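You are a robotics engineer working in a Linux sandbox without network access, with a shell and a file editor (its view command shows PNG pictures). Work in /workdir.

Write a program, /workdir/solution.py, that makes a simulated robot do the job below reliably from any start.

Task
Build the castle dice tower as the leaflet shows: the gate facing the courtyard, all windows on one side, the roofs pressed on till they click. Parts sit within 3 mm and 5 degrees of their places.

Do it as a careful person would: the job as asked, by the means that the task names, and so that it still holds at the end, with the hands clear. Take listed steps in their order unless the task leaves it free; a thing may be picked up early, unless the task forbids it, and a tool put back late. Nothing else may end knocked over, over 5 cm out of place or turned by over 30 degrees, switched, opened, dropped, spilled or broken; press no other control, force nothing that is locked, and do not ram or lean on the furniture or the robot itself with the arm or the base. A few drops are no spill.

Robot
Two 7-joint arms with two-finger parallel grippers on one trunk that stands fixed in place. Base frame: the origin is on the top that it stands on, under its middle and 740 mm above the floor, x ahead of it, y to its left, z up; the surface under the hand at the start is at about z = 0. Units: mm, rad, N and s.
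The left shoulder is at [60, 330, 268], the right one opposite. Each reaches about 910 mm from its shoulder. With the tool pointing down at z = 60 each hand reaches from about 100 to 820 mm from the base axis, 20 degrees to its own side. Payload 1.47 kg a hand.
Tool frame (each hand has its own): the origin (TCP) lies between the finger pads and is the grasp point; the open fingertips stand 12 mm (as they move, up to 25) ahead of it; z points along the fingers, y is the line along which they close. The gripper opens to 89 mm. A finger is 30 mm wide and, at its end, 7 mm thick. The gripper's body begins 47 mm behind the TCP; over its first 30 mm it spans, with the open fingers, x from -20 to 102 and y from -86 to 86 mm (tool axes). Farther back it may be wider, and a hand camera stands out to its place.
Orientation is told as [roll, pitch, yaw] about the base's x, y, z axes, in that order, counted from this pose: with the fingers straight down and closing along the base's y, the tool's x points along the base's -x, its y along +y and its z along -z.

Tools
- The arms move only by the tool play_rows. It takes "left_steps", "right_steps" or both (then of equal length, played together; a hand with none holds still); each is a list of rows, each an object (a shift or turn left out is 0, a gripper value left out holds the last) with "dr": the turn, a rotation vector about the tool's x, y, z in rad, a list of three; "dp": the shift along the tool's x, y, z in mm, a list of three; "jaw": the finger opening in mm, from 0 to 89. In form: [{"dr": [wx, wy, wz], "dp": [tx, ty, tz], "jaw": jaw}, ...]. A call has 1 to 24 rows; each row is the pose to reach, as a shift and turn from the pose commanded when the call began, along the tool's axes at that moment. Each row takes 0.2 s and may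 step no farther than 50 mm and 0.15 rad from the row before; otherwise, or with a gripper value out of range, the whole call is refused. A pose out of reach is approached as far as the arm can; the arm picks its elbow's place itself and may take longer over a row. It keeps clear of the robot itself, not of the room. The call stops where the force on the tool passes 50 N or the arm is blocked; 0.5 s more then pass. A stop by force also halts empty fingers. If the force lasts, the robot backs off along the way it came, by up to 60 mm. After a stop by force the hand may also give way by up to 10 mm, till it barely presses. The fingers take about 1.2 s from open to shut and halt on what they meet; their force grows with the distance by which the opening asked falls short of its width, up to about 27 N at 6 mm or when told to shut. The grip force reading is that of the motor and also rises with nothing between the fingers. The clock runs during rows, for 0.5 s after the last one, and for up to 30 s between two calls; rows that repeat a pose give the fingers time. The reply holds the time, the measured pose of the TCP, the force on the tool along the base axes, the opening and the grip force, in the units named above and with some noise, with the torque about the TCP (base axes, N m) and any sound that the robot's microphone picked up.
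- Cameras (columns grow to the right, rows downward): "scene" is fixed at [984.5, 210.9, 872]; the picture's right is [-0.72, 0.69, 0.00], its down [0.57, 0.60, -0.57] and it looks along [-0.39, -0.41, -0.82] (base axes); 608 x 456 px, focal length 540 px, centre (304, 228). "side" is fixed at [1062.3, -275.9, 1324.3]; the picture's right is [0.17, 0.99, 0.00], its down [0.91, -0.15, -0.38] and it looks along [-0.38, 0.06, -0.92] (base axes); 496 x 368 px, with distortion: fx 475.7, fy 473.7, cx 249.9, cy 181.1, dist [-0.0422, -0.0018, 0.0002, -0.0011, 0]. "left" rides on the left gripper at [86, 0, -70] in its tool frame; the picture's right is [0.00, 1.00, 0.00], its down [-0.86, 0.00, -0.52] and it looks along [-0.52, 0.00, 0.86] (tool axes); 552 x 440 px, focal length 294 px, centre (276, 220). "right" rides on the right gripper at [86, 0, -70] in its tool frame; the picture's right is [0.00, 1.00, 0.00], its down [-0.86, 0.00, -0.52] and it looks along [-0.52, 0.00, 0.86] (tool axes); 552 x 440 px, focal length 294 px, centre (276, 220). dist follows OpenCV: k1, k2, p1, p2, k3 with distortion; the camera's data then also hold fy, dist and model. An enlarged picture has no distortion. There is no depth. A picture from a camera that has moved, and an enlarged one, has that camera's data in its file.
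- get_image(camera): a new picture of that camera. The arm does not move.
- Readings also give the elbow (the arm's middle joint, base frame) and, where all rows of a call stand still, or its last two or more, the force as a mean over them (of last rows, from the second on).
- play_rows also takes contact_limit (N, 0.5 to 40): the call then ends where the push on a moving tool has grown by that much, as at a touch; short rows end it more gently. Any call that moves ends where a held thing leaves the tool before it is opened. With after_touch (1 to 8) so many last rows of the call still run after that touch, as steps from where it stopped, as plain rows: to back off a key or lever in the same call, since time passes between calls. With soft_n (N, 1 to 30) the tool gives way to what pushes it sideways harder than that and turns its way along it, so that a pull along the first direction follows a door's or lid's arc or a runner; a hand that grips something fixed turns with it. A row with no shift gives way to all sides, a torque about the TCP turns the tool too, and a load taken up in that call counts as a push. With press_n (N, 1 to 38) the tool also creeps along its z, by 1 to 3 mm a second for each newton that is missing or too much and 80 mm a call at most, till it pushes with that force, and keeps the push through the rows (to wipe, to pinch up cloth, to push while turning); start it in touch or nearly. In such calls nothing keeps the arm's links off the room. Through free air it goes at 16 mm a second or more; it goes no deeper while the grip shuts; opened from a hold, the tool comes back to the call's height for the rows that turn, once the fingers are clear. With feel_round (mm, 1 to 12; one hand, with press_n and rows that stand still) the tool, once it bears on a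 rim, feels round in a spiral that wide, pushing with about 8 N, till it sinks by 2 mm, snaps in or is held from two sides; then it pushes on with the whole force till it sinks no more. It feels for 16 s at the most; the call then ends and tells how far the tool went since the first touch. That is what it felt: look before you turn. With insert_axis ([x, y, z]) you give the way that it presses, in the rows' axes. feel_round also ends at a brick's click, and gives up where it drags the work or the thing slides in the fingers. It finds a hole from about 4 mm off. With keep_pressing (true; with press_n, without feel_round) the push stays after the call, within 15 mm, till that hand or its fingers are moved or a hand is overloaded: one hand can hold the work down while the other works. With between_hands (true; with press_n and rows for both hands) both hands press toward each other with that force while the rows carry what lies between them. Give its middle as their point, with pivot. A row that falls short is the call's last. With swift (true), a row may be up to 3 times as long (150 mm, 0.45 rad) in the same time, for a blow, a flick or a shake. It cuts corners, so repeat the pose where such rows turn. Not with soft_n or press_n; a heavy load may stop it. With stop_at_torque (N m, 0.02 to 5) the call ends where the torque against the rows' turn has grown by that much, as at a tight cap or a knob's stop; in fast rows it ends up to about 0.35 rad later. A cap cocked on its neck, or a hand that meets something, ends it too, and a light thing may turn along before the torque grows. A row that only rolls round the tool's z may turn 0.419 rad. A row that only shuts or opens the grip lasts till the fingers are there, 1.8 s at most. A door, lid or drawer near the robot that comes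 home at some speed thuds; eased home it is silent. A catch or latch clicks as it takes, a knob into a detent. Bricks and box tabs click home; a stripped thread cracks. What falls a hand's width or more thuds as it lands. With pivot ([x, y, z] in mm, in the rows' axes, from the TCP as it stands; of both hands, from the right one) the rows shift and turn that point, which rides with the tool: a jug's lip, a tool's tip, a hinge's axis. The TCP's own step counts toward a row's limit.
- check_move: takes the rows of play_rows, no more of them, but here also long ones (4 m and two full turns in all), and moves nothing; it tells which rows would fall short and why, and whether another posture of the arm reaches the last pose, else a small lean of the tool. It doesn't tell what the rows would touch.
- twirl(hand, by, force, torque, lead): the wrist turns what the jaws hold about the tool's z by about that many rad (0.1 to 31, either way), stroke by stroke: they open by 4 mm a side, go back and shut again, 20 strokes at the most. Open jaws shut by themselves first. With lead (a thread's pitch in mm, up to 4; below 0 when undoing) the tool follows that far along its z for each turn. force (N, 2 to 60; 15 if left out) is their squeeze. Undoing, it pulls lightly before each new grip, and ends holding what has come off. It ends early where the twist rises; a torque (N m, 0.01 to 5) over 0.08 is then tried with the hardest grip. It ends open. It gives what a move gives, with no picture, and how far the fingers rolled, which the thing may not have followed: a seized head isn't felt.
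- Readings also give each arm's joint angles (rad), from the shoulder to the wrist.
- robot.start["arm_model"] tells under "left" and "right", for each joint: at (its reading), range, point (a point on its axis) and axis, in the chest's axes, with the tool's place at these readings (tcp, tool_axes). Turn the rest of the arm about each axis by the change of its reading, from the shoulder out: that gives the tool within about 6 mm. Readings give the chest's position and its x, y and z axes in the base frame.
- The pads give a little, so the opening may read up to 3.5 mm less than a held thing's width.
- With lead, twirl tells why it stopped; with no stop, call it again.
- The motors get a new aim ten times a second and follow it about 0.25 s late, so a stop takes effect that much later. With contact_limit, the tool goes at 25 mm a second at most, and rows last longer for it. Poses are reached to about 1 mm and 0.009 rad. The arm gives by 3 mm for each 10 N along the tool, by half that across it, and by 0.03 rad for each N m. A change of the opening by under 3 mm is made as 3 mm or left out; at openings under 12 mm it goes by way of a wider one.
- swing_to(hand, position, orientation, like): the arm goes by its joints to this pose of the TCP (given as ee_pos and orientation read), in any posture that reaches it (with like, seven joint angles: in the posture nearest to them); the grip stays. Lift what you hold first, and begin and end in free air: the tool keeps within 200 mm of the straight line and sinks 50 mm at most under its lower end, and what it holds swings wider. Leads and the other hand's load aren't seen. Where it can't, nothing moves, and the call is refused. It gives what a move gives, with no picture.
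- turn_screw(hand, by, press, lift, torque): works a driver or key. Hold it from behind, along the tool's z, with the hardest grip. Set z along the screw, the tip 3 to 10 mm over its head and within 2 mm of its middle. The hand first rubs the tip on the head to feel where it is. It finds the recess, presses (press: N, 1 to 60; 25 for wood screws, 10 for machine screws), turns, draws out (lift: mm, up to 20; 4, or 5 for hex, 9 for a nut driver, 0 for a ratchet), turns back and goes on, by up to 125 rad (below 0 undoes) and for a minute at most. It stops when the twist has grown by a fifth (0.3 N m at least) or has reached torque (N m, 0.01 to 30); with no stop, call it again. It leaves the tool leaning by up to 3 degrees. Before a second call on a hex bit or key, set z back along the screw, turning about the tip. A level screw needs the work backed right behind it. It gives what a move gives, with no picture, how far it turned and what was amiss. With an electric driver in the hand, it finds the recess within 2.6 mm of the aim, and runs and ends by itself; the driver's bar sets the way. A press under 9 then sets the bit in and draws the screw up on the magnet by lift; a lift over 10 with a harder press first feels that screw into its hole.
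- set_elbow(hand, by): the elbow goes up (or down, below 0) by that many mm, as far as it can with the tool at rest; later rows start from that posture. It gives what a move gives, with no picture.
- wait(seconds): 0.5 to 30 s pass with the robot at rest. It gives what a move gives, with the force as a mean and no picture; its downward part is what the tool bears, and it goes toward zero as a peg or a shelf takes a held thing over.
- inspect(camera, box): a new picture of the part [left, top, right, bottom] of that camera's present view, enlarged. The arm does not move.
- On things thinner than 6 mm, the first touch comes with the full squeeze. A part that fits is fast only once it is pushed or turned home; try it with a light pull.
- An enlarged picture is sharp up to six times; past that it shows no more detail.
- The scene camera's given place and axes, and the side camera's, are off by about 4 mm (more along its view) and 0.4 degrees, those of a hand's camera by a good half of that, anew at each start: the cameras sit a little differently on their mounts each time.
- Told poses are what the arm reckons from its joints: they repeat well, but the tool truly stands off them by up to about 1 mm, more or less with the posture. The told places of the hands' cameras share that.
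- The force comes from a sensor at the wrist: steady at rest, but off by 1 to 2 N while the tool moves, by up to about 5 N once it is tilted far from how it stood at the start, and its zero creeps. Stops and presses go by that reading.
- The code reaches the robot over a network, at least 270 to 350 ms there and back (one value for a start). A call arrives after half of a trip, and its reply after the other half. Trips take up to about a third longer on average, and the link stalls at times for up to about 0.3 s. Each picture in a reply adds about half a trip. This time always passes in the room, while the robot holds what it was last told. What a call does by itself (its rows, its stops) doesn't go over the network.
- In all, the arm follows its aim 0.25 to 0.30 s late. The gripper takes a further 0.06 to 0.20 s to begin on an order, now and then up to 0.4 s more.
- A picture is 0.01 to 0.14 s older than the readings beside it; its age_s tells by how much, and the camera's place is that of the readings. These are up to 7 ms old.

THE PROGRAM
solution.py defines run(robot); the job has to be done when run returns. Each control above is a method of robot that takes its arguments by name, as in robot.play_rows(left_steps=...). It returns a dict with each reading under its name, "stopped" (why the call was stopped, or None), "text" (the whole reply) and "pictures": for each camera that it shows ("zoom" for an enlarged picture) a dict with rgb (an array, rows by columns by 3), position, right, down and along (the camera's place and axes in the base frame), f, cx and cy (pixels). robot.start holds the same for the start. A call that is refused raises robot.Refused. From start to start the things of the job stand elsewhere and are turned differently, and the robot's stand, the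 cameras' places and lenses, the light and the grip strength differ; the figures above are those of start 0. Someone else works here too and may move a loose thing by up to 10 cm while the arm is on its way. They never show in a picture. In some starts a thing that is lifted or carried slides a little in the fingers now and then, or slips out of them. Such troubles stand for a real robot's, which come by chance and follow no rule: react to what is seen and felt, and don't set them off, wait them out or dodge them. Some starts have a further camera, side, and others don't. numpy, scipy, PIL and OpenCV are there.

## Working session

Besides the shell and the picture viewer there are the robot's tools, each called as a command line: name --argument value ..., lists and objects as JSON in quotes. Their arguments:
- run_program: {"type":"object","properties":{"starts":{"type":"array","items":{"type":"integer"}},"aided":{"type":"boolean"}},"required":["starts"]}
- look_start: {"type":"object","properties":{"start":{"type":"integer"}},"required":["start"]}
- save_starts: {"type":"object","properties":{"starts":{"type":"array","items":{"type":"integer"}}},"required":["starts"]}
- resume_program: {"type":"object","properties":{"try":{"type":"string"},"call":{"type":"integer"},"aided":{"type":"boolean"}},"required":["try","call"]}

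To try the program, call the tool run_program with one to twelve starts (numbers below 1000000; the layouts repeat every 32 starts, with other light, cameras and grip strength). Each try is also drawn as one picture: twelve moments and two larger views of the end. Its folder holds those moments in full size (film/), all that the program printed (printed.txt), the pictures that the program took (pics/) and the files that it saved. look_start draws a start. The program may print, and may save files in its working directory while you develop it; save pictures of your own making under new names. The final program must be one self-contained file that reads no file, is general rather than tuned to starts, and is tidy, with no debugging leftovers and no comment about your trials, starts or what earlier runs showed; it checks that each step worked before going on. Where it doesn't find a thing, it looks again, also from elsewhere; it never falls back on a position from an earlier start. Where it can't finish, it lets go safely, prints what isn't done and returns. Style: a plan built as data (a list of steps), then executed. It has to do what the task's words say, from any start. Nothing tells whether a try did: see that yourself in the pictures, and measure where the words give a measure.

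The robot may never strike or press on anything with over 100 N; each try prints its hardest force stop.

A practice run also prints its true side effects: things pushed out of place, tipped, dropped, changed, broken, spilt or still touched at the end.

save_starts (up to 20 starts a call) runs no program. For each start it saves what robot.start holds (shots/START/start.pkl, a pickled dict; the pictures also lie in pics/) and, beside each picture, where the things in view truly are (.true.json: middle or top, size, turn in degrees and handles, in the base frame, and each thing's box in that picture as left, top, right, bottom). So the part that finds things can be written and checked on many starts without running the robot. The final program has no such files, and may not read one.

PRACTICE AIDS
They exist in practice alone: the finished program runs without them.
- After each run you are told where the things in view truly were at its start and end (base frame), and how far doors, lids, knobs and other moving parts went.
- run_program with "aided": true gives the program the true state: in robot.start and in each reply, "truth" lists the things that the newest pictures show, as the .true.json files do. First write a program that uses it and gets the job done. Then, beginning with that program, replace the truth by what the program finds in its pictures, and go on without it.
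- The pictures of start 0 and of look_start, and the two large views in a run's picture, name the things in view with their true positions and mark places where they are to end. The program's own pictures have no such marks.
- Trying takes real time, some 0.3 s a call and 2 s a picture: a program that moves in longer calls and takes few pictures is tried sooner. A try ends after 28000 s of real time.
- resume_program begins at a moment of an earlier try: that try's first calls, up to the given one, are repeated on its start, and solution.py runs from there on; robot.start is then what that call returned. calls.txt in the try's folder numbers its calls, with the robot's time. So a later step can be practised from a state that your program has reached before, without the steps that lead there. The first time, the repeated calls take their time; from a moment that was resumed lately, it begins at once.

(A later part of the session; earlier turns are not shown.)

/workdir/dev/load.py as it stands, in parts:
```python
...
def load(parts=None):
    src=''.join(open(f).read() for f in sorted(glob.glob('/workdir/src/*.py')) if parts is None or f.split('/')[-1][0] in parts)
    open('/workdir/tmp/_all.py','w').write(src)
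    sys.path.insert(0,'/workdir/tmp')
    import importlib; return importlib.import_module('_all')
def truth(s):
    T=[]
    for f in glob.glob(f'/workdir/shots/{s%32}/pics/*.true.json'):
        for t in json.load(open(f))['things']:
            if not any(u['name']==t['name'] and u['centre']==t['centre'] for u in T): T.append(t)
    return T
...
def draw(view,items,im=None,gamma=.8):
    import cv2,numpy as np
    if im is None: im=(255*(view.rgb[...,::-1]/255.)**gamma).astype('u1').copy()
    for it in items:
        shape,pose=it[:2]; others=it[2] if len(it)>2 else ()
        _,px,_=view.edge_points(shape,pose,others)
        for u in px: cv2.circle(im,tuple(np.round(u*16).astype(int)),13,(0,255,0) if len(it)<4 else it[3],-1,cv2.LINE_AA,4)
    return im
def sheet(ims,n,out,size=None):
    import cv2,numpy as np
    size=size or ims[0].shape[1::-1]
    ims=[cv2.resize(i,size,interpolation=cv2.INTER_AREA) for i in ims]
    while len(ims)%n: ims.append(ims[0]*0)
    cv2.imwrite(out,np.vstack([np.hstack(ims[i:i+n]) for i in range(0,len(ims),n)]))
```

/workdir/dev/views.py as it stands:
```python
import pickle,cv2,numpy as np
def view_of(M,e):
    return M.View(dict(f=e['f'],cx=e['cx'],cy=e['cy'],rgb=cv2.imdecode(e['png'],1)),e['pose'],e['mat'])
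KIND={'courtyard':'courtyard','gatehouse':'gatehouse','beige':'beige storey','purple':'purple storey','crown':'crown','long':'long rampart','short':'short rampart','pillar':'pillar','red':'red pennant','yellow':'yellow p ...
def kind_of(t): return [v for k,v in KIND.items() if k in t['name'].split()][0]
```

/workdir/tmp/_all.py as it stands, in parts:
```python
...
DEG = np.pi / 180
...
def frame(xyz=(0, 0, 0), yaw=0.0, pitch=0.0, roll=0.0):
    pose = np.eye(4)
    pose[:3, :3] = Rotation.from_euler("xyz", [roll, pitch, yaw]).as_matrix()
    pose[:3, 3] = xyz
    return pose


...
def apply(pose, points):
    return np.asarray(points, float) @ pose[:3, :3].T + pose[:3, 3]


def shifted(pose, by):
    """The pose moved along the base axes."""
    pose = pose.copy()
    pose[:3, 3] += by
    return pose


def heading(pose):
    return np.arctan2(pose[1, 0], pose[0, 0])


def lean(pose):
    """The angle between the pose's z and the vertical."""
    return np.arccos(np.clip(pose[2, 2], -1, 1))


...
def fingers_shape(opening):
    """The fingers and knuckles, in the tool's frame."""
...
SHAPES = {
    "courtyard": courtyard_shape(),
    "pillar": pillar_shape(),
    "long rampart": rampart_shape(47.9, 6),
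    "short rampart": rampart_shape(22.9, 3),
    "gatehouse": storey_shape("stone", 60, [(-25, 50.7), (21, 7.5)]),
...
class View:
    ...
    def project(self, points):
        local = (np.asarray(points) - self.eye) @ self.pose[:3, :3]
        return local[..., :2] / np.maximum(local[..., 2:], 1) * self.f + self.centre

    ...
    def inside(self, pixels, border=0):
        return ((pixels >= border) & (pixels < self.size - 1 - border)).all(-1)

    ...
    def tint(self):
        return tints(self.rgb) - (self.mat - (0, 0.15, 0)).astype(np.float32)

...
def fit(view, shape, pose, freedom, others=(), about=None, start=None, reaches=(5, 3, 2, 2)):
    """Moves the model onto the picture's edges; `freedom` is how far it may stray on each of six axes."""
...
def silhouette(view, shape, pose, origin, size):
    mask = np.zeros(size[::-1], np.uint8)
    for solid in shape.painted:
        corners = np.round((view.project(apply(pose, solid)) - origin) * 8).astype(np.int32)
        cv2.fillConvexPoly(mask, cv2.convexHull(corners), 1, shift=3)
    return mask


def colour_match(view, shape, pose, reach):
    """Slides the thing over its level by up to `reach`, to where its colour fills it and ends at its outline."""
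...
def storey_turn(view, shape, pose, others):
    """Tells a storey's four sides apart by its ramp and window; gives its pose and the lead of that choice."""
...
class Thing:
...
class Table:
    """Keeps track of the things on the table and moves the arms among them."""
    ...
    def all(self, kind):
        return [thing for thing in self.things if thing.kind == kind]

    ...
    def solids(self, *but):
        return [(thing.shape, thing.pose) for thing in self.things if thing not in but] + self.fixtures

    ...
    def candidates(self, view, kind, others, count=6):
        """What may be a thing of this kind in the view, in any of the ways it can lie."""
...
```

View /workdir/tmp/a.png

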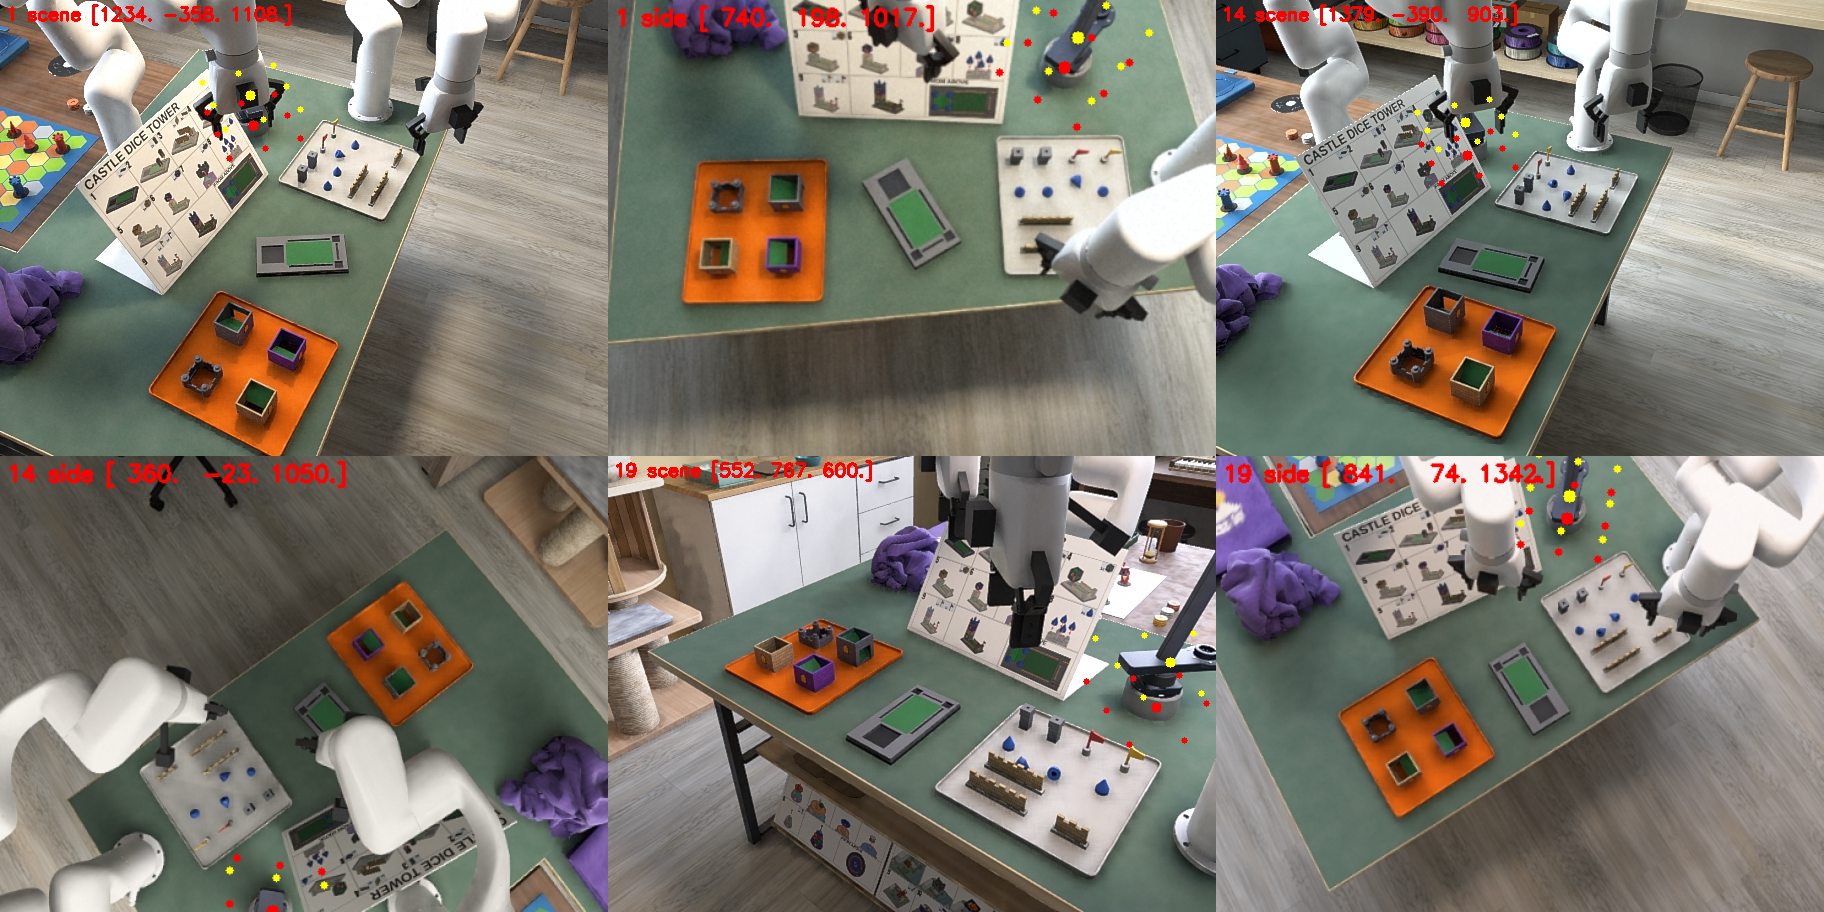

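```bash
cd /workdir && cat > tmp/v1.py <<'EOF'
import sys; sys.path.insert(0,'dev')
from load import *; from views import *
M=load('abcdef'); globals().update({k:v for k,v in vars(M).items() if not k.startswith('__')})
np.set_printoptions(precision=1,suppress=True,linewidth=200)
STOCK={'gatehouse':1,'beige storey':1,'purple storey':1,'crown':1,'long rampart':2,'short rampart':1,'pillar':2,'roof':4,'red pennant':1,'yellow pennant':1}
ims=[]
for d in sys.argv[1:]:
    s=int(d.split('start')[1]); D=pickle.load(open(d+'/log.pkl','rb')); T=truth(s)
    tb=Table.__new__(Table); tb.stock=STOCK; tb.fixtures=[]; tb.things=[Thing(k,p) for k,p in D['things']]
    for e in D['log']:
        if not e['tag'].startswith('zoom'): continue
        v=view_of(M,e); kind=e['tag'][5:]; th=tb.all(kind)[0]
        fing=[(fingers_shape(round(e['opening'])),e['tool'])]
        c=tb.candidates(v,kind,fing,4)
        print(s,kind,[(round(r.quality,2),r.pose[:2,3],round(heading(r.pose)/DEG,1)) for r in c[:3]], th.pose[:2,3])
        if c and c[0].quality>.4: th.pose=c[0].pose
        if kind=='courtyard':
            print('    truth',[(t['centre'],t['yaw']) for t in T if 'court' in t['name']]); continue
        others=tb.solids()+fing; items=[]
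        for k in STOCK:
            t0=time.time(); C=tb.candidates(v,k,others,4+2*STOCK[k]); dt=time.time()-t0
            tr=[t for t in T if kind_of(t)==k and v.inside(v.project(t['centre']))]
            txt=[]; used=set()
            for t in tr:
                near=[r for r in C if norm(apply(r.pose,SHAPES[k].middle)[:2]-t['centre'][:2])<7]
                if not near: txt.append('MISSED'); continue
                r=near[0]; lz=lean(r.pose)/DEG
                txt.append(f"{r.quality:.2f}{apply(r.pose,SHAPES[k].middle)-t['centre']}"+('' if abs(lz-t['tilt'])<5 else f'LEAN{lz:.0f}'))
                pose=r.pose
                if SHAPES[k].ramp is not None:
                    pose,lead=storey_turn(v,SHAPES[k],r.pose,others); txt.append(f"turn {heading(pose)/DEG-t['yaw']:.0f} lead {lead:.2f}")
                items.append((SHAPES[k],pose))
                for q in near[1:]:
                    if abs(lean(q.pose)-lean(r.pose))>.2: txt.append(f'(alt {q.quality:.2f})'); break
            bad=[r for r in C if all(norm(apply(r.pose,SHAPES[k].middle)[:2]-t['centre'][:2])>=7 for t in tr)]
            if tr or (bad and bad[0].quality>.4): print('   ',k,f'{dt:.1f}s',*txt,'| false',*[f'{r.quality:.2f}' for r in bad[:2]])
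            if bad and bad[0].quality>.5: items.append((SHAPES[k],bad[0].pose,(),(0,0,255)))
        ims.append(draw(v,items))
sheet(ims,3,'tmp/a.png',(552,440))
EOF
time python3 tmp/v1.py runs/012_start{1,3,9,14,25}
```

```text
1 courtyard [(0.99, array([461.7, -42.7]), np.float64(70.8)), (0.69, array([476.3,  -0.7]), np.float64(-109.2))] [463.4 -47.1]
    truth [([461.0, -43.0, 7.0], 71.0)]
1 orange tray [(0.0, array([ 672.7, -249.7]), np.float64(37.5)), (0.0, array([ 667.9, -249.5]), np.float64(120.0)), (0.0, array([ 650.8, -243.6]), np.float64(105.0))] [ 673.8 -252.1]
    gatehouse 1.5s MISSED | false 0.68 0.59
    beige storey 1.3s 0.78[ 0.5 -0.1 -0.5] turn -0 lead 0.94 (alt 0.74) | false 0.38 0.38
    purple storey 0.4s 0.89[ 0.5 -0.3 -0.1] turn -0 lead 0.83 (alt 0.64) | false 0.44
    crown 1.9s 0.80[ 0.6 -0.4 -0.7] (alt 0.64) | false 0.42 0.36
    short rampart 0.5s | false 0.66 0.66
    pillar 1.0s | false 0.49 0.45
    red pennant 0.2s | false 0.43 0.37
1 white tray [(0.16, array([183.4, 192.1]), np.float64(85.3)), (0.0, array([234.6, 160.1]), np.float64(135.0)), (0.0, array([244.9, 182. ]), np.float64(45.0))] [249.2 175.2]
    long rampart 0.1s MISSED MISSED | false 0.24
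    short rampart 0.1s 0.49[-0.7 -1.3 -0. ] | false 0.40
    pillar 1.0s MISSED MISSED | false 0.46 0.40
    roof 0.3s 0.95[-0.5 -0.2 -0.4] 0.91[ 0.2 -0.3 -0.3] (alt 0.39) 0.81[-0.1 -0.8 -0.3] (alt 0.52) 0.79[ 0.2 -0.8 -0.3] (alt 0.54) | false 0.62 0.55
    red pennant 0.1s 0.75[ 0.4 -0.1 -0. ] | false 0.56
    yellow pennant 0.0s 0.49[ 3.  -2.6  0. ] | false 0.50
3 courtyard [(0.99, array([ 520.3, -181.5]), np.float64(-140.1)), (0.68, array([ 486.2, -210. ]), np.float64(39.9)), (0.31, array([334.5, -63.1]), np.float64(-120.7))] [ 520.3 -186.4]
    truth [([520.0, -181.0, 7.0], -140.0)]
3 orange tray [(0.0, array([ 527.1, -478.5]), np.float64(75.0)), (0.0, array([ 547.1, -485.6]), np.float64(172.5)), (0.0, array([ 512.4, -475.4]), np.float64(157.5))] [ 541.4 -485.1]
    gatehouse 1.4s 0.76[-0.1 -0.3 -0.8] turn 90 lead 0.08 (alt 0.62) | false 0.50 0.49
    beige storey 0.5s 0.87[-1.1 -0.1 -0.8] turn 0 lead 0.80 (alt 0.75) | false 0.46 0.33
    purple storey 0.5s 0.87[-0.  -0.4 -0. ] turn -0 lead 0.81 (alt 0.61) | false 0.37 0.37
    crown 1.7s 0.83[-1.  -0.1 -0.8] (alt 0.57) | false 0.42 0.41
    short rampart 0.6s | false 0.69 0.54
    pillar 0.9s | false 0.50 0.48
    red pennant 0.1s | false 0.42 0.35
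3 white tray [(0.0, array([548.9, 118.2]), np.float64(67.5)), (0.0, array([544.4, 105.7]), np.float64(172.5)), (0.0, array([551.1, 107.4]), np.float64(82.5))] [546.2  87.5]
    long rampart 0.3s MISSED 0.91[-0.5  0.4 -0.2] | false 0.67 0.48
    short rampart 0.2s 0.84[-0.3  0.1 -0.1] | false 0.85 0.84
    pillar 1.0s MISSED 0.62[-0.   1.  -0.2] (alt 0.39) | false 0.46 0.46
    roof 0.3s 0.78[-0.8  1.3 -0.3] (alt 0.43) 0.81[-0.2  1.1 -0.3] (alt 0.43) 0.79[-0.2 -0.3 -0.2] (alt 0.58) 0.80[-1.1  0.7 -0.3] (alt 0.54) | false 0.53 0.46
    red pennant 0.1s 0.78[ 0.3  0.4 -0.1] | false
    yellow pennant 0.0s 0.58[ 0.   0.6 -0.1] | false
9 courtyard [(0.98, array([ 515.5, -172.9]), np.float64(-164.5)), (0.71, array([ 472.7, -184.8]), np.float64(15.5))] [ 521.  -174.3]
    truth [([516.0, -173.0, 7.0], -164.0)]
9 orange tray [(0.0, array([ 537.8, -493.4]), np.float64(75.0)), (0.0, array([ 555.4, -498.9]), np.float64(172.5))] [ 556.2 -506.2]
    gatehouse 1.5s 0.68[ 0.2  1.  -0.5] turn 0 lead 0.04 (alt 0.50) | false 0.60 0.51
    beige storey 1.6s 0.85[-0.1  0.9  0.1] turn 0 lead 0.80 (alt 0.72) | false 0.31 0.30
    purple storey 0.5s 0.76[0.4 0.5 0.3] turn 0 lead 0.83 (alt 0.65) | false 0.48 0.48
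    crown 2.0s 0.78[-1.1  1.1 -0.4] (alt 0.62) | false 0.55 0.36
    long rampart 0.7s | false 0.43 0.38
    short rampart 0.5s | false 0.57 0.53
    pillar 1.0s | false 0.47 0.47
    red pennant 0.3s | false 0.50 0.38
9 white tray [(0.0, array([546.1, 103.4]), np.float64(0.0)), (0.0, array([547.8, 122.1]), np.float64(67.5))] [552.1 107.2]
    crown 1.7s | false 0.48 0.35
    long rampart 0.3s MISSED 0.81[-0.7 -0.3  0.1] | false 0.56 0.42
    short rampart 0.3s 0.75[ 0.1 -0.   0. ] | false 0.79 0.77
    pillar 1.1s 0.61[-1.1  0.1 -0.4] (alt 0.41) 0.76[-0.9 -0.  -0.3] (alt 0.55) | false 0.42 0.41
    roof 0.3s 0.77[-0.5 -0.4 -0.3] (alt 0.51) 0.79[-0.2  0.5 -0.3] (alt 0.39) 0.80[-0.1  0.2 -0.3] (alt 0.67) 0.76[-0.9  0.3 -0.3] (alt 0.53) | false 0.51 0.44
    red pennant 0.0s 0.72[ 0.1  0.6 -0.1] | false
    yellow pennant 0.0s 0.46[ 1.  -1.8  0. ] | false
14 courtyard [(0.99, array([444.7, -90. ]), np.float64(50.9)), (0.72, array([472.7, -55.6]), np.float64(-129.1))] [438.8 -85.4]
    truth [([444.0, -89.0, 7.0], 51.0)]
14 orange tray [(0.0, array([ 653. , -225.2]), np.float64(45.0)), (0.0, array([ 645.7, -227.5]), np.float64(127.5)), (0.0, array([ 623.3, -207.2]), np.float64(105.0))] [ 640.3 -221.3]
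    gatehouse 1.2s MISSED | false 0.48 0.47
    beige storey 1.1s 0.82[ 0.1 -1.  -0.6] turn 0 lead 0.82 (alt 0.73) | false
    purple storey 0.5s 0.84[ 0.1 -1.7 -0.2] turn 0 lead 0.83 (alt 0.60) | false
    crown 1.6s 0.84[-0.4 -1.5 -0.8] (alt 0.68) | false 0.48 0.47
    short rampart 0.6s | false 0.59 0.56
    pillar 1.0s | false 0.51 0.49
    red pennant 0.2s | false 0.41 0.36
14 white tray [(0.0, array([249.5, 179.8]), np.float64(45.0)), (0.0, array([212.7, 161.5]), np.float64(142.5))] [244.6 183.4]
    long rampart 0.3s 0.74[-1.4  0.3 -0.3] 0.68[-1.1  0.2  0.1] | false 0.40 0.24
    short rampart 0.4s 0.71[-1.2 -0.6 -0.1] | false 0.61 0.61
    pillar 1.3s 0.72[-0.3  0.  -0.3] (alt 0.45) MISSED | false 0.38 0.34
    roof 0.4s 0.90[-0.8 -0.5 -0.5] 0.77[-0.4 -0.1 -0.4] (alt 0.45) 0.75[-0.5 -0.5 -0.3] (alt 0.63) 0.63[-0.5 -0.6 -0.3] (alt 0.46) | false 0.55 0.53
    red pennant 0.1s 0.69[ 0.3 -0.4 -0.1] | false 0.56
    yellow pennant 0.1s 0.52[-0.5 -0.1 -0.1] | false 0.40
25 courtyard [(0.98, array([471.7,   6.4]), np.float64(5.2)), (0.69, array([515.9,  10.4]), np.float64(-174.8))] [476.7   9.3]
    truth [([472.0, 5.0, 7.0], 5.0)]
25 orange tray [(0.0, array([ 672.3, -239.1]), np.float64(45.0)), (0.0, array([ 664.1, -237.2]), np.float64(127.5)), (0.0, array([ 654.8, -212.8]), np.float64(105.0))] [ 667.6 -236.8]
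    gatehouse 1.4s 0.76[-0.3  0.7 -0.6] turn -270 lead 0.11 (alt 0.62) | false 0.49 0.40
    beige storey 1.1s 0.80[-0.3  1.8 -0.5] turn -0 lead 0.88 (alt 0.72) | false 0.32 0.26
    purple storey 0.5s 0.84[-0.5  1.7  0.3] turn -0 lead 0.80 (alt 0.62) | false 0.39
    crown 1.7s 0.81[ 0.3  1.7 -0.9] (alt 0.63) | false 0.34 0.33
    short rampart 0.5s | false 0.61 0.54
    pillar 0.8s | false 0.51 0.50
    red pennant 0.1s | false 0.43 0.41
25 white tray [(0.0, array([252.4, 188.5]), np.float64(45.0)), (0.0, array([236. , 172.3]), np.float64(135.0)), (0.0, array([204.4, 196.5]), np.float64(105.0))] [255.7 187.5]
    long rampart 0.3s 0.73[-1.   1.1 -0.3] 0.70[-0.2  1.1 -0.2] | false 0.37 0.24
    short rampart 0.1s 0.68[-0.9  0.1 -0.1] | false 0.63 0.61
    pillar 1.2s 0.57[-0.2  1.5 -0.1] (alt 0.34) MISSED | false 0.34 0.33
    roof 0.3s 0.90[-0.9  0.8 -0.5] (alt 0.37) 0.84[-0.1  0.9 -0.3] (alt 0.52) 0.82[-1.   1.1 -0.3] 0.77[-0.1  0.8 -0.3] (alt 0.47) | false 0.50 0.49
    red pennant 0.1s 0.77[ 0.1  0.8 -0.1] | false 0.53
    yellow pennant 0.1s 0.57[-0.3  0.9 -0.1] | false 0.50
real	1m22.791s
user	1m45.410s
sys	0m0.648s
```

View /workdir/tmp/a.png

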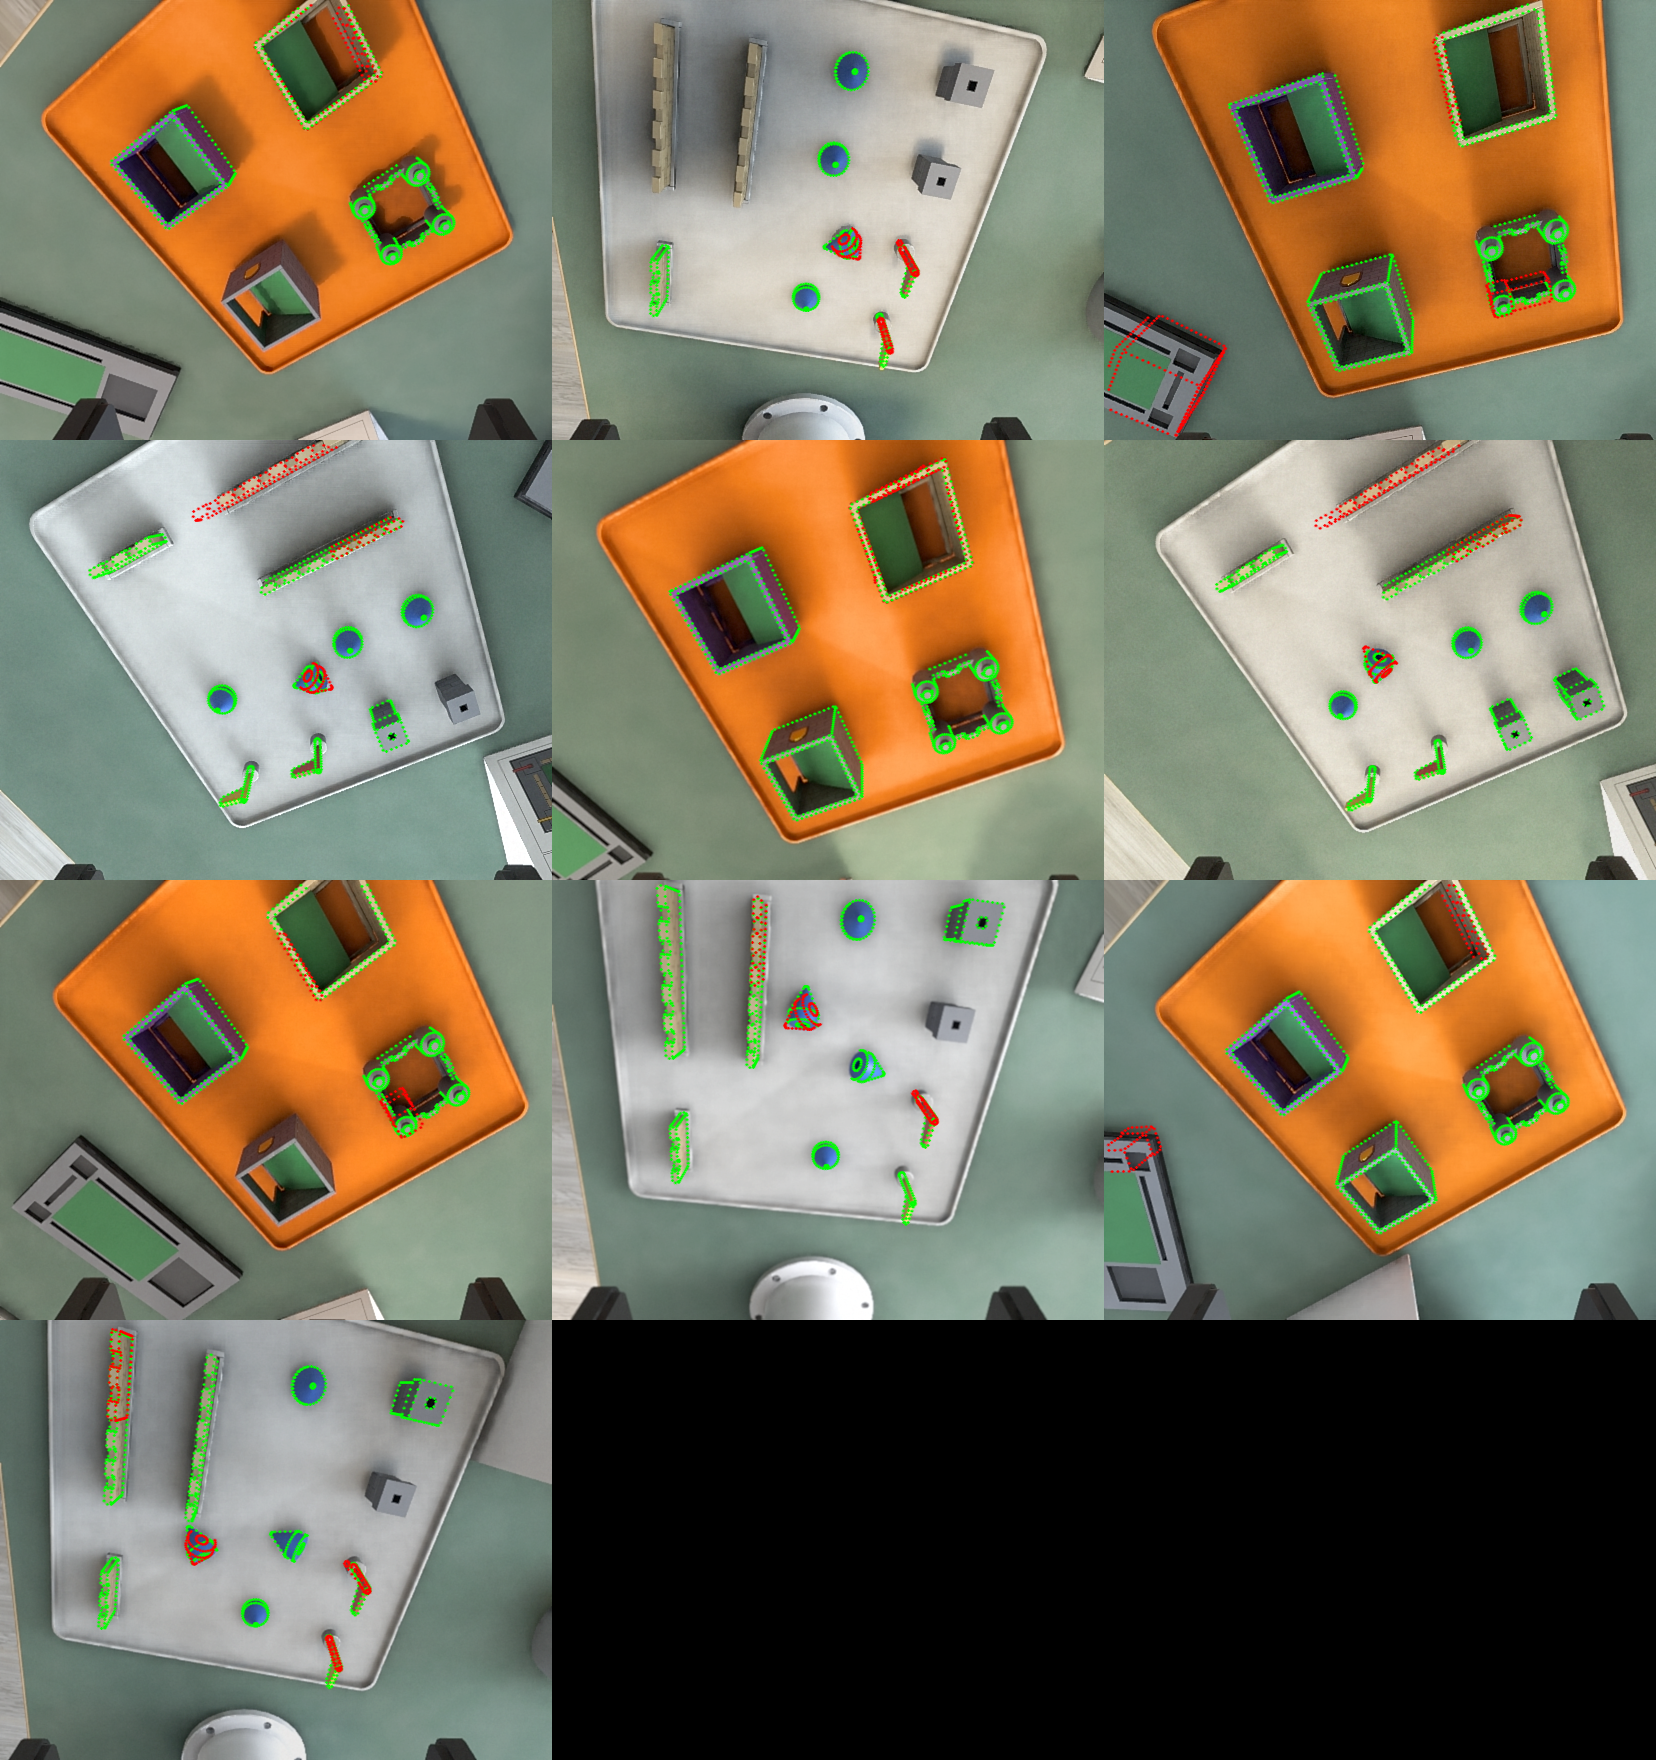

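```bash
cd /workdir && cat >> dev/views.py <<'EOF'
def true_pose(M,t):
    k=kind_of(t); sh=M.SHAPES[k]; yaw=np.radians(t['yaw'])
    if k=='short rampart': yaw+=np.pi/2
    rot=M.frame(yaw=yaw)
    if t['tilt']>20: rot=M.frame(yaw=yaw)@M.frame(pitch=np.radians(t['tilt']))
    return M.shifted(rot,np.array(t['centre'])-M.apply(rot,sh.middle))
EOF
cat > tmp/v2.py <<'EOF'
import sys; sys.path.insert(0,'dev')
from load import *; from views import *
M=load('abcdef'); globals().update({k:v for k,v in vars(M).items() if not k.startswith('__')})
np.set_printoptions(precision=2,suppress=True,linewidth=200)
out={}
for d in sys.argv[1:]:
    s=int(d.split('start')[1]); D=pickle.load(open(d+'/log.pkl','rb')); T=truth(s)
    for e in D['log']:
        if not e['tag'].startswith('zoom'): continue
        v=view_of(M,e)
        for t in T:
            k=kind_of(t); sh=SHAPES[k]
            if not v.inside(v.project(t['centre']),10) or t['tilt']>20: continue
            p=true_pose(M,t); f=fit(v,sh,p,(2,2,1,.02,.02,.03))
            m=silhouette(v,sh,f.pose,np.zeros(2),v.size); 
            x=v.tint[cv2.erode(m,np.ones((2,2),'u1'))>0]
            if len(x)<5: continue
            st=np.hypot(x[:,0],x[:,1]); hue=np.degrees(np.arctan2(x[:,1],x[:,0]))
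            out.setdefault(k,[]).append(f"{s:2d} edge {f.quality:.2f} fill {v.colour(sh.colour)[m>0].mean():.2f} match {colour_match(v,sh,f.pose,0)[0]:.2f} warm {np.percentile(x[:,0],[15,50,85])} green {np.percentile(x[:,1],[15,50,85])} br {np.percentile(x[:,2],[15,50,85])} hue {np.percentile(hue,[15,50,85]).round()}")
for k in out:
    print(k); print('\n'.join(out[k][:8]))
EOF
python3 tmp/v2.py runs/012_start{1,3,9,10,14,25}
```

```text
courtyard
 1 edge 1.00 fill 0.96 match 0.96 warm [-0.05 -0.05 -0.04] green [0.5  0.51 0.51] br [0.12 0.14 0.15] hue [95. 96. 96.]
 1 edge 0.87 fill 0.91 match 0.82 warm [-0.05 -0.05 -0.04] green [0.49 0.51 0.51] br [0.06 0.09 0.1 ] hue [95. 96. 96.]
 3 edge 1.00 fill 0.96 match 0.96 warm [-0.06 -0.06 -0.05] green [0.5  0.51 0.52] br [-0.04 -0.03 -0.01] hue [96. 96. 97.]
 9 edge 0.99 fill 0.96 match 0.96 warm [-0.06 -0.06 -0.05] green [0.5  0.51 0.52] br [0.02 0.04 0.07] hue [96. 96. 97.]
10 edge 0.96 fill 0.96 match 0.96 warm [-0.06 -0.06 -0.05] green [0.5  0.51 0.52] br [0.06 0.08 0.09] hue [96. 96. 97.]
14 edge 1.00 fill 0.96 match 0.96 warm [-0.06 -0.05 -0.05] green [0.5  0.5  0.51] br [-0.03  0.    0.03] hue [95. 96. 96.]
14 edge 0.96 fill 0.92 match 0.92 warm [-0.05 -0.05 -0.04] green [0.49 0.5  0.51] br [0.01 0.02 0.04] hue [95. 96. 96.]
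25 edge 0.99 fill 0.96 match 0.96 warm [-0.06 -0.05 -0.05] green [0.5  0.5  0.51] br [0.1  0.12 0.14] hue [96. 96. 97.]
gatehouse
 1 edge 0.98 fill 0.23 match 0.23 warm [-0.01  0.15  0.48] green [-0.18 -0.02  0.28] br [-1.28 -0.86 -0.07] hue [-44. -15.  91.]
 3 edge 0.98 fill 0.41 match 0.41 warm [0.01 0.14 0.35] green [-0.15 -0.01  0.2 ] br [-1.21 -0.7  -0.02] hue [-40.  -6.  75.]
 9 edge 0.96 fill 0.30 match 0.30 warm [0.02 0.22 0.49] green [-0.12 -0.01  0.22] br [-1.31 -0.74 -0.05] hue [-29.  -6.  70.]
10 edge 0.95 fill 0.41 match 0.41 warm [-0.    0.18  0.46] green [-0.11 -0.01  0.21] br [-1.11 -0.53  0.1 ] hue [-37. -12.  81.]
14 edge 0.98 fill 0.33 match 0.33 warm [0.01 0.22 0.51] green [-0.16 -0.01  0.24] br [-1.26 -0.69  0.04] hue [-35.  -7.  80.]
25 edge 0.99 fill 0.42 match 0.42 warm [-0.01  0.15  0.36] green [-0.14 -0.02  0.15] br [-1.01 -0.45  0.15] hue [-44. -17.  89.]
beige storey
 1 edge 0.96 fill 0.64 match 0.48 warm [0.16 0.19 0.29] green [0.04 0.06 0.12] br [-0.67  0.07  0.33] hue [11. 17. 30.]
 3 edge 0.93 fill 0.88 match 0.78 warm [0.21 0.26 0.34] green [0.04 0.06 0.1 ] br [-0.71  0.24  0.57] hue [ 9. 16. 19.]
 9 edge 0.92 fill 0.85 match 0.72 warm [0.2  0.25 0.36] green [0.04 0.07 0.11] br [-0.93  0.19  0.4 ] hue [10. 17. 20.]
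10 edge 0.85 fill 0.74 match 0.42 warm [0.18 0.22 0.3 ] green [0.04 0.06 0.09] br [-0.52  0.4   0.59] hue [ 8. 17. 21.]
14 edge 0.93 fill 0.86 match 0.60 warm [0.2  0.23 0.32] green [0.05 0.07 0.1 ] br [-0.63  0.32  0.51] hue [10. 17. 21.]
25 edge 0.93 fill 0.74 match 0.58 warm [0.18 0.2  0.28] green [0.05 0.06 0.1 ] br [-0.48  0.47  0.68] hue [12. 17. 23.]
purple storey
 1 edge 0.95 fill 0.82 match 0.77 warm [-0.21 -0.14  0.08] green [-0.73 -0.59 -0.42] br [-2.01 -1.27 -0.4 ] hue [-112. -104.  -83.]
 3 edge 0.93 fill 0.78 match 0.72 warm [-0.14 -0.07  0.14] green [-0.62 -0.55 -0.4 ] br [-1.65 -0.83 -0.34] hue [-104.  -98.  -75.]
 9 edge 0.84 fill 0.74 match 0.70 warm [-0.13 -0.04  0.18] green [-0.66 -0.57 -0.45] br [-1.83 -1.15 -0.39] hue [-103.  -93.  -71.]
10 edge 0.86 fill 0.81 match 0.76 warm [-0.15 -0.09  0.11] green [-0.63 -0.56 -0.45] br [-1.65 -0.92 -0.31] hue [-104.  -99.  -78.]
14 edge 0.89 fill 0.80 match 0.75 warm [-0.15 -0.07  0.16] green [-0.69 -0.59 -0.51] br [-1.91 -1.1  -0.3 ] hue [-104.  -97.  -75.]
25 edge 0.86 fill 0.84 match 0.78 warm [-0.15 -0.1   0.1 ] green [-0.64 -0.58 -0.45] br [-1.53 -0.77 -0.16] hue [-105. -101.  -80.]
crown
 1 edge 0.88 fill 0.66 match 0.63 warm [-0.02  0.07  0.3 ] green [-0.13 -0.06 -0.02] br [-1.18 -0.44 -0.03] hue [-141.  -42.  -22.]
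 3 edge 0.92 fill 0.70 match 0.66 warm [0.   0.06 0.3 ] green [-0.08 -0.03 -0.01] br [-0.98 -0.41  0.27] hue [-68. -29. -11.]
 9 edge 0.85 fill 0.67 match 0.65 warm [0.02 0.1  0.35] green [-0.1  -0.05 -0.02] br [-1.05 -0.45  0.14] hue [-47. -29. -13.]
10 edge 0.86 fill 0.65 match 0.62 warm [-0.02  0.05  0.27] green [-0.1  -0.05 -0.02] br [-0.85 -0.22  0.3 ] hue [-132.  -47.  -19.]
14 edge 0.92 fill 0.69 match 0.67 warm [0.   0.08 0.32] green [-0.09 -0.04 -0.01] br [-1.06 -0.28  0.21] hue [-76. -32. -16.]
25 edge 0.90 fill 0.67 match 0.64 warm [-0.01  0.05  0.26] green [-0.09 -0.05 -0.01] br [-0.87 -0.23  0.33] hue [-132.  -42.  -18.]
long rampart
 1 edge 0.89 fill 0.04 match 0.04 warm [0.09 0.12 0.14] green [0.04 0.06 0.07] br [-0.31 -0.08  0.05] hue [21. 27. 31.]
 1 edge 0.90 fill 0.03 match 0.03 warm [0.09 0.11 0.14] green [0.04 0.05 0.06] br [-0.23 -0.02  0.1 ] hue [21. 25. 29.]
 3 edge 0.86 fill 0.84 match 0.63 warm [0.21 0.22 0.23] green [0.05 0.06 0.07] br [0.01 0.19 0.29] hue [14. 15. 17.]
 3 edge 0.97 fill 0.80 match 0.79 warm [0.2  0.22 0.25] green [0.05 0.06 0.07] br [-0.63  0.09  0.28] hue [13. 15. 17.]
 9 edge 0.80 fill 0.73 match 0.56 warm [0.19 0.2  0.22] green [0.06 0.06 0.07] br [0.01 0.2  0.29] hue [16. 18. 19.]
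 9 edge 0.87 fill 0.72 match 0.71 warm [0.18 0.21 0.26] green [0.05 0.06 0.08] br [-0.74  0.04  0.27] hue [15. 17. 19.]
14 edge 0.77 fill 0.76 match 0.75 warm [0.18 0.22 0.23] green [0.05 0.07 0.07] br [0.11 0.29 0.42] hue [14. 17. 18.]
14 edge 0.69 fill 0.73 match 0.71 warm [0.19 0.21 0.22] green [0.05 0.06 0.07] br [0.2  0.38 0.49] hue [15. 16. 17.]
short rampart
 1 edge 0.82 fill 0.16 match 0.16 warm [0.1  0.13 0.18] green [0.04 0.05 0.06] br [-0.03  0.2   0.3 ] hue [17. 21. 26.]
 3 edge 0.92 fill 0.74 match 0.73 warm [0.19 0.22 0.23] green [0.05 0.06 0.06] br [-0.02  0.32  0.37] hue [13. 15. 16.]
 9 edge 0.85 fill 0.57 match 0.55 warm [0.17 0.19 0.21] green [0.05 0.07 0.08] br [-0.08  0.32  0.4 ] hue [16. 19. 21.]
14 edge 0.78 fill 0.60 match 0.60 warm [0.14 0.21 0.22] green [0.03 0.06 0.07] br [0.29 0.46 0.59] hue [13. 16. 17.]
25 edge 0.82 fill 0.49 match 0.49 warm [0.12 0.19 0.21] green [0.04 0.06 0.07] br [0.12 0.33 0.42] hue [16. 18. 19.]
pillar
 1 edge 0.96 fill 0.94 match 0.56 warm [-0.02 -0.01 -0.01] green [-0.02 -0.02 -0.01] br [-0.78  0.14  0.18] hue [-140. -127. -106.]
 1 edge 0.89 fill 0.84 match 0.54 warm [-0.03 -0.02 -0.  ] green [-0.02 -0.02 -0.01] br [-0.65  0.22  0.25] hue [-151. -139.  -95.]
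 3 edge 0.92 fill 1.00 match 0.10 warm [-0.    0.    0.01] green [-0.01 -0.01  0.  ] br [-0.89 -0.31 -0.  ] hue [-100.  -60.   22.]
 3 edge 0.97 fill 0.99 match 0.22 warm [-0.02  0.01  0.01] green [-0.03 -0.01 -0.  ] br [-0.85  0.01  0.11] hue [-131.  -64.  -26.]
 9 edge 0.90 fill 0.99 match 0.25 warm [-0.02 -0.    0.01] green [-0.02 -0.    0.01] br [-0.95 -0.35  0.  ] hue [-146.  -93.   81.]
 9 edge 0.97 fill 0.98 match 0.43 warm [-0.01 -0.    0.01] green [-0.02 -0.01 -0.  ] br [-0.84 -0.01  0.13] hue [-135. -105.   -2.]
14 edge 0.86 fill 0.82 match 0.47 warm [-0.   -0.    0.01] green [-0.01 -0.01 -0.  ] br [-0.6   0.23  0.25] hue [-105.  -90.  -11.]
14 edge 0.80 fill 0.55 match 0.33 warm [-0.01 -0.    0.  ] green [-0.02 -0.01 -0.01] br [-0.53  0.38  0.43] hue [-118. -100.  -64.]
red pennant
 1 edge 0.89 fill 0.58 match 0.58 warm [0.19 0.34 0.47] green [-0.4  -0.3  -0.15] br [-0.83 -0.51  0.05] hue [-43. -41. -39.]
 3 edge 0.85 fill 0.70 match 0.70 warm [0.2  0.43 0.5 ] green [-0.42 -0.36 -0.15] br [-1.01 -0.86 -0.05] hue [-41. -39. -36.]
 9 edge 0.81 fill 0.64 match 0.64 warm [0.18 0.41 0.49] green [-0.39 -0.32 -0.12] br [-0.95 -0.79  0.06] hue [-40. -38. -33.]
14 edge 0.82 fill 0.56 match 0.56 warm [0.19 0.34 0.47] green [-0.4  -0.28 -0.14] br [-0.49 -0.2   0.33] hue [-40. -40. -37.]
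25 edge 0.87 fill 0.63 match 0.63 warm [0.2  0.38 0.47] green [-0.42 -0.33 -0.16] br [-0.71 -0.45  0.18] hue [-42. -41. -38.]
yellow pennant
 1 edge 0.84 fill 0.20 match 0.20 warm [0.21 0.36 0.55] green [0.12 0.24 0.34] br [-0.13  0.03  0.56] hue [23. 31. 39.]
 3 edge 0.80 fill 0.28 match 0.28 warm [0.24 0.52 0.66] green [0.1  0.28 0.39] br [-0.23 -0.15  0.41] hue [21. 28. 31.]
 9 edge 0.78 fill 0.26 match 0.26 warm [0.18 0.45 0.6 ] green [0.1  0.26 0.36] br [-0.2  -0.12  0.43] hue [23. 29. 36.]
14 edge 0.76 fill 0.21 match 0.21 warm [0.22 0.41 0.55] green [0.09 0.23 0.34] br [0.08 0.31 0.74] hue [19. 28. 35.]
25 edge 0.82 fill 0.27 match 0.27 warm [0.25 0.45 0.61] green [0.12 0.25 0.37] br [0.01 0.16 0.6 ] hue [23. 29. 33.]
roof
 1 edge 0.99 fill 0.86 match 0.86 warm [-0.57 -0.51 -0.41] green [-0.12 -0.1  -0.08] br [-0.86 -0.67 -0.38] hue [-172. -169. -163.]
 1 edge 0.94 fill 0.81 match 0.81 warm [-0.59 -0.5  -0.35] green [-0.11 -0.09 -0.07] br [-0.79 -0.51 -0.19] hue [-173. -170. -162.]
 1 edge 0.88 fill 0.72 match 0.72 warm [-0.6  -0.5  -0.25] green [-0.11 -0.08 -0.06] br [-0.54 -0.37 -0.03] hue [-174. -171. -157.]
 3 edge 0.81 fill 0.74 match 0.74 warm [-0.51 -0.43 -0.28] green [-0.09 -0.08 -0.06] br [-0.8  -0.67 -0.23] hue [-172. -169. -162.]
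 3 edge 0.84 fill 0.73 match 0.73 warm [-0.48 -0.41 -0.27] green [-0.09 -0.08 -0.06] br [-0.74 -0.65 -0.19] hue [-172. -169. -163.]
 3 edge 0.88 fill 0.68 match 0.68 warm [-0.52 -0.42 -0.24] green [-0.1  -0.08 -0.05] br [-0.74 -0.6  -0.04] hue [-174. -169. -160.]
 9 edge 0.79 fill 0.74 match 0.74 warm [-0.55 -0.45 -0.28] green [-0.1  -0.08 -0.05] br [-0.82 -0.66 -0.18] hue [-174. -170. -162.]
 9 edge 0.81 fill 0.72 match 0.72 warm [-0.5  -0.42 -0.27] green [-0.1  -0.08 -0.06] br [-0.76 -0.6  -0.09] hue [-172. -168. -161.]
```

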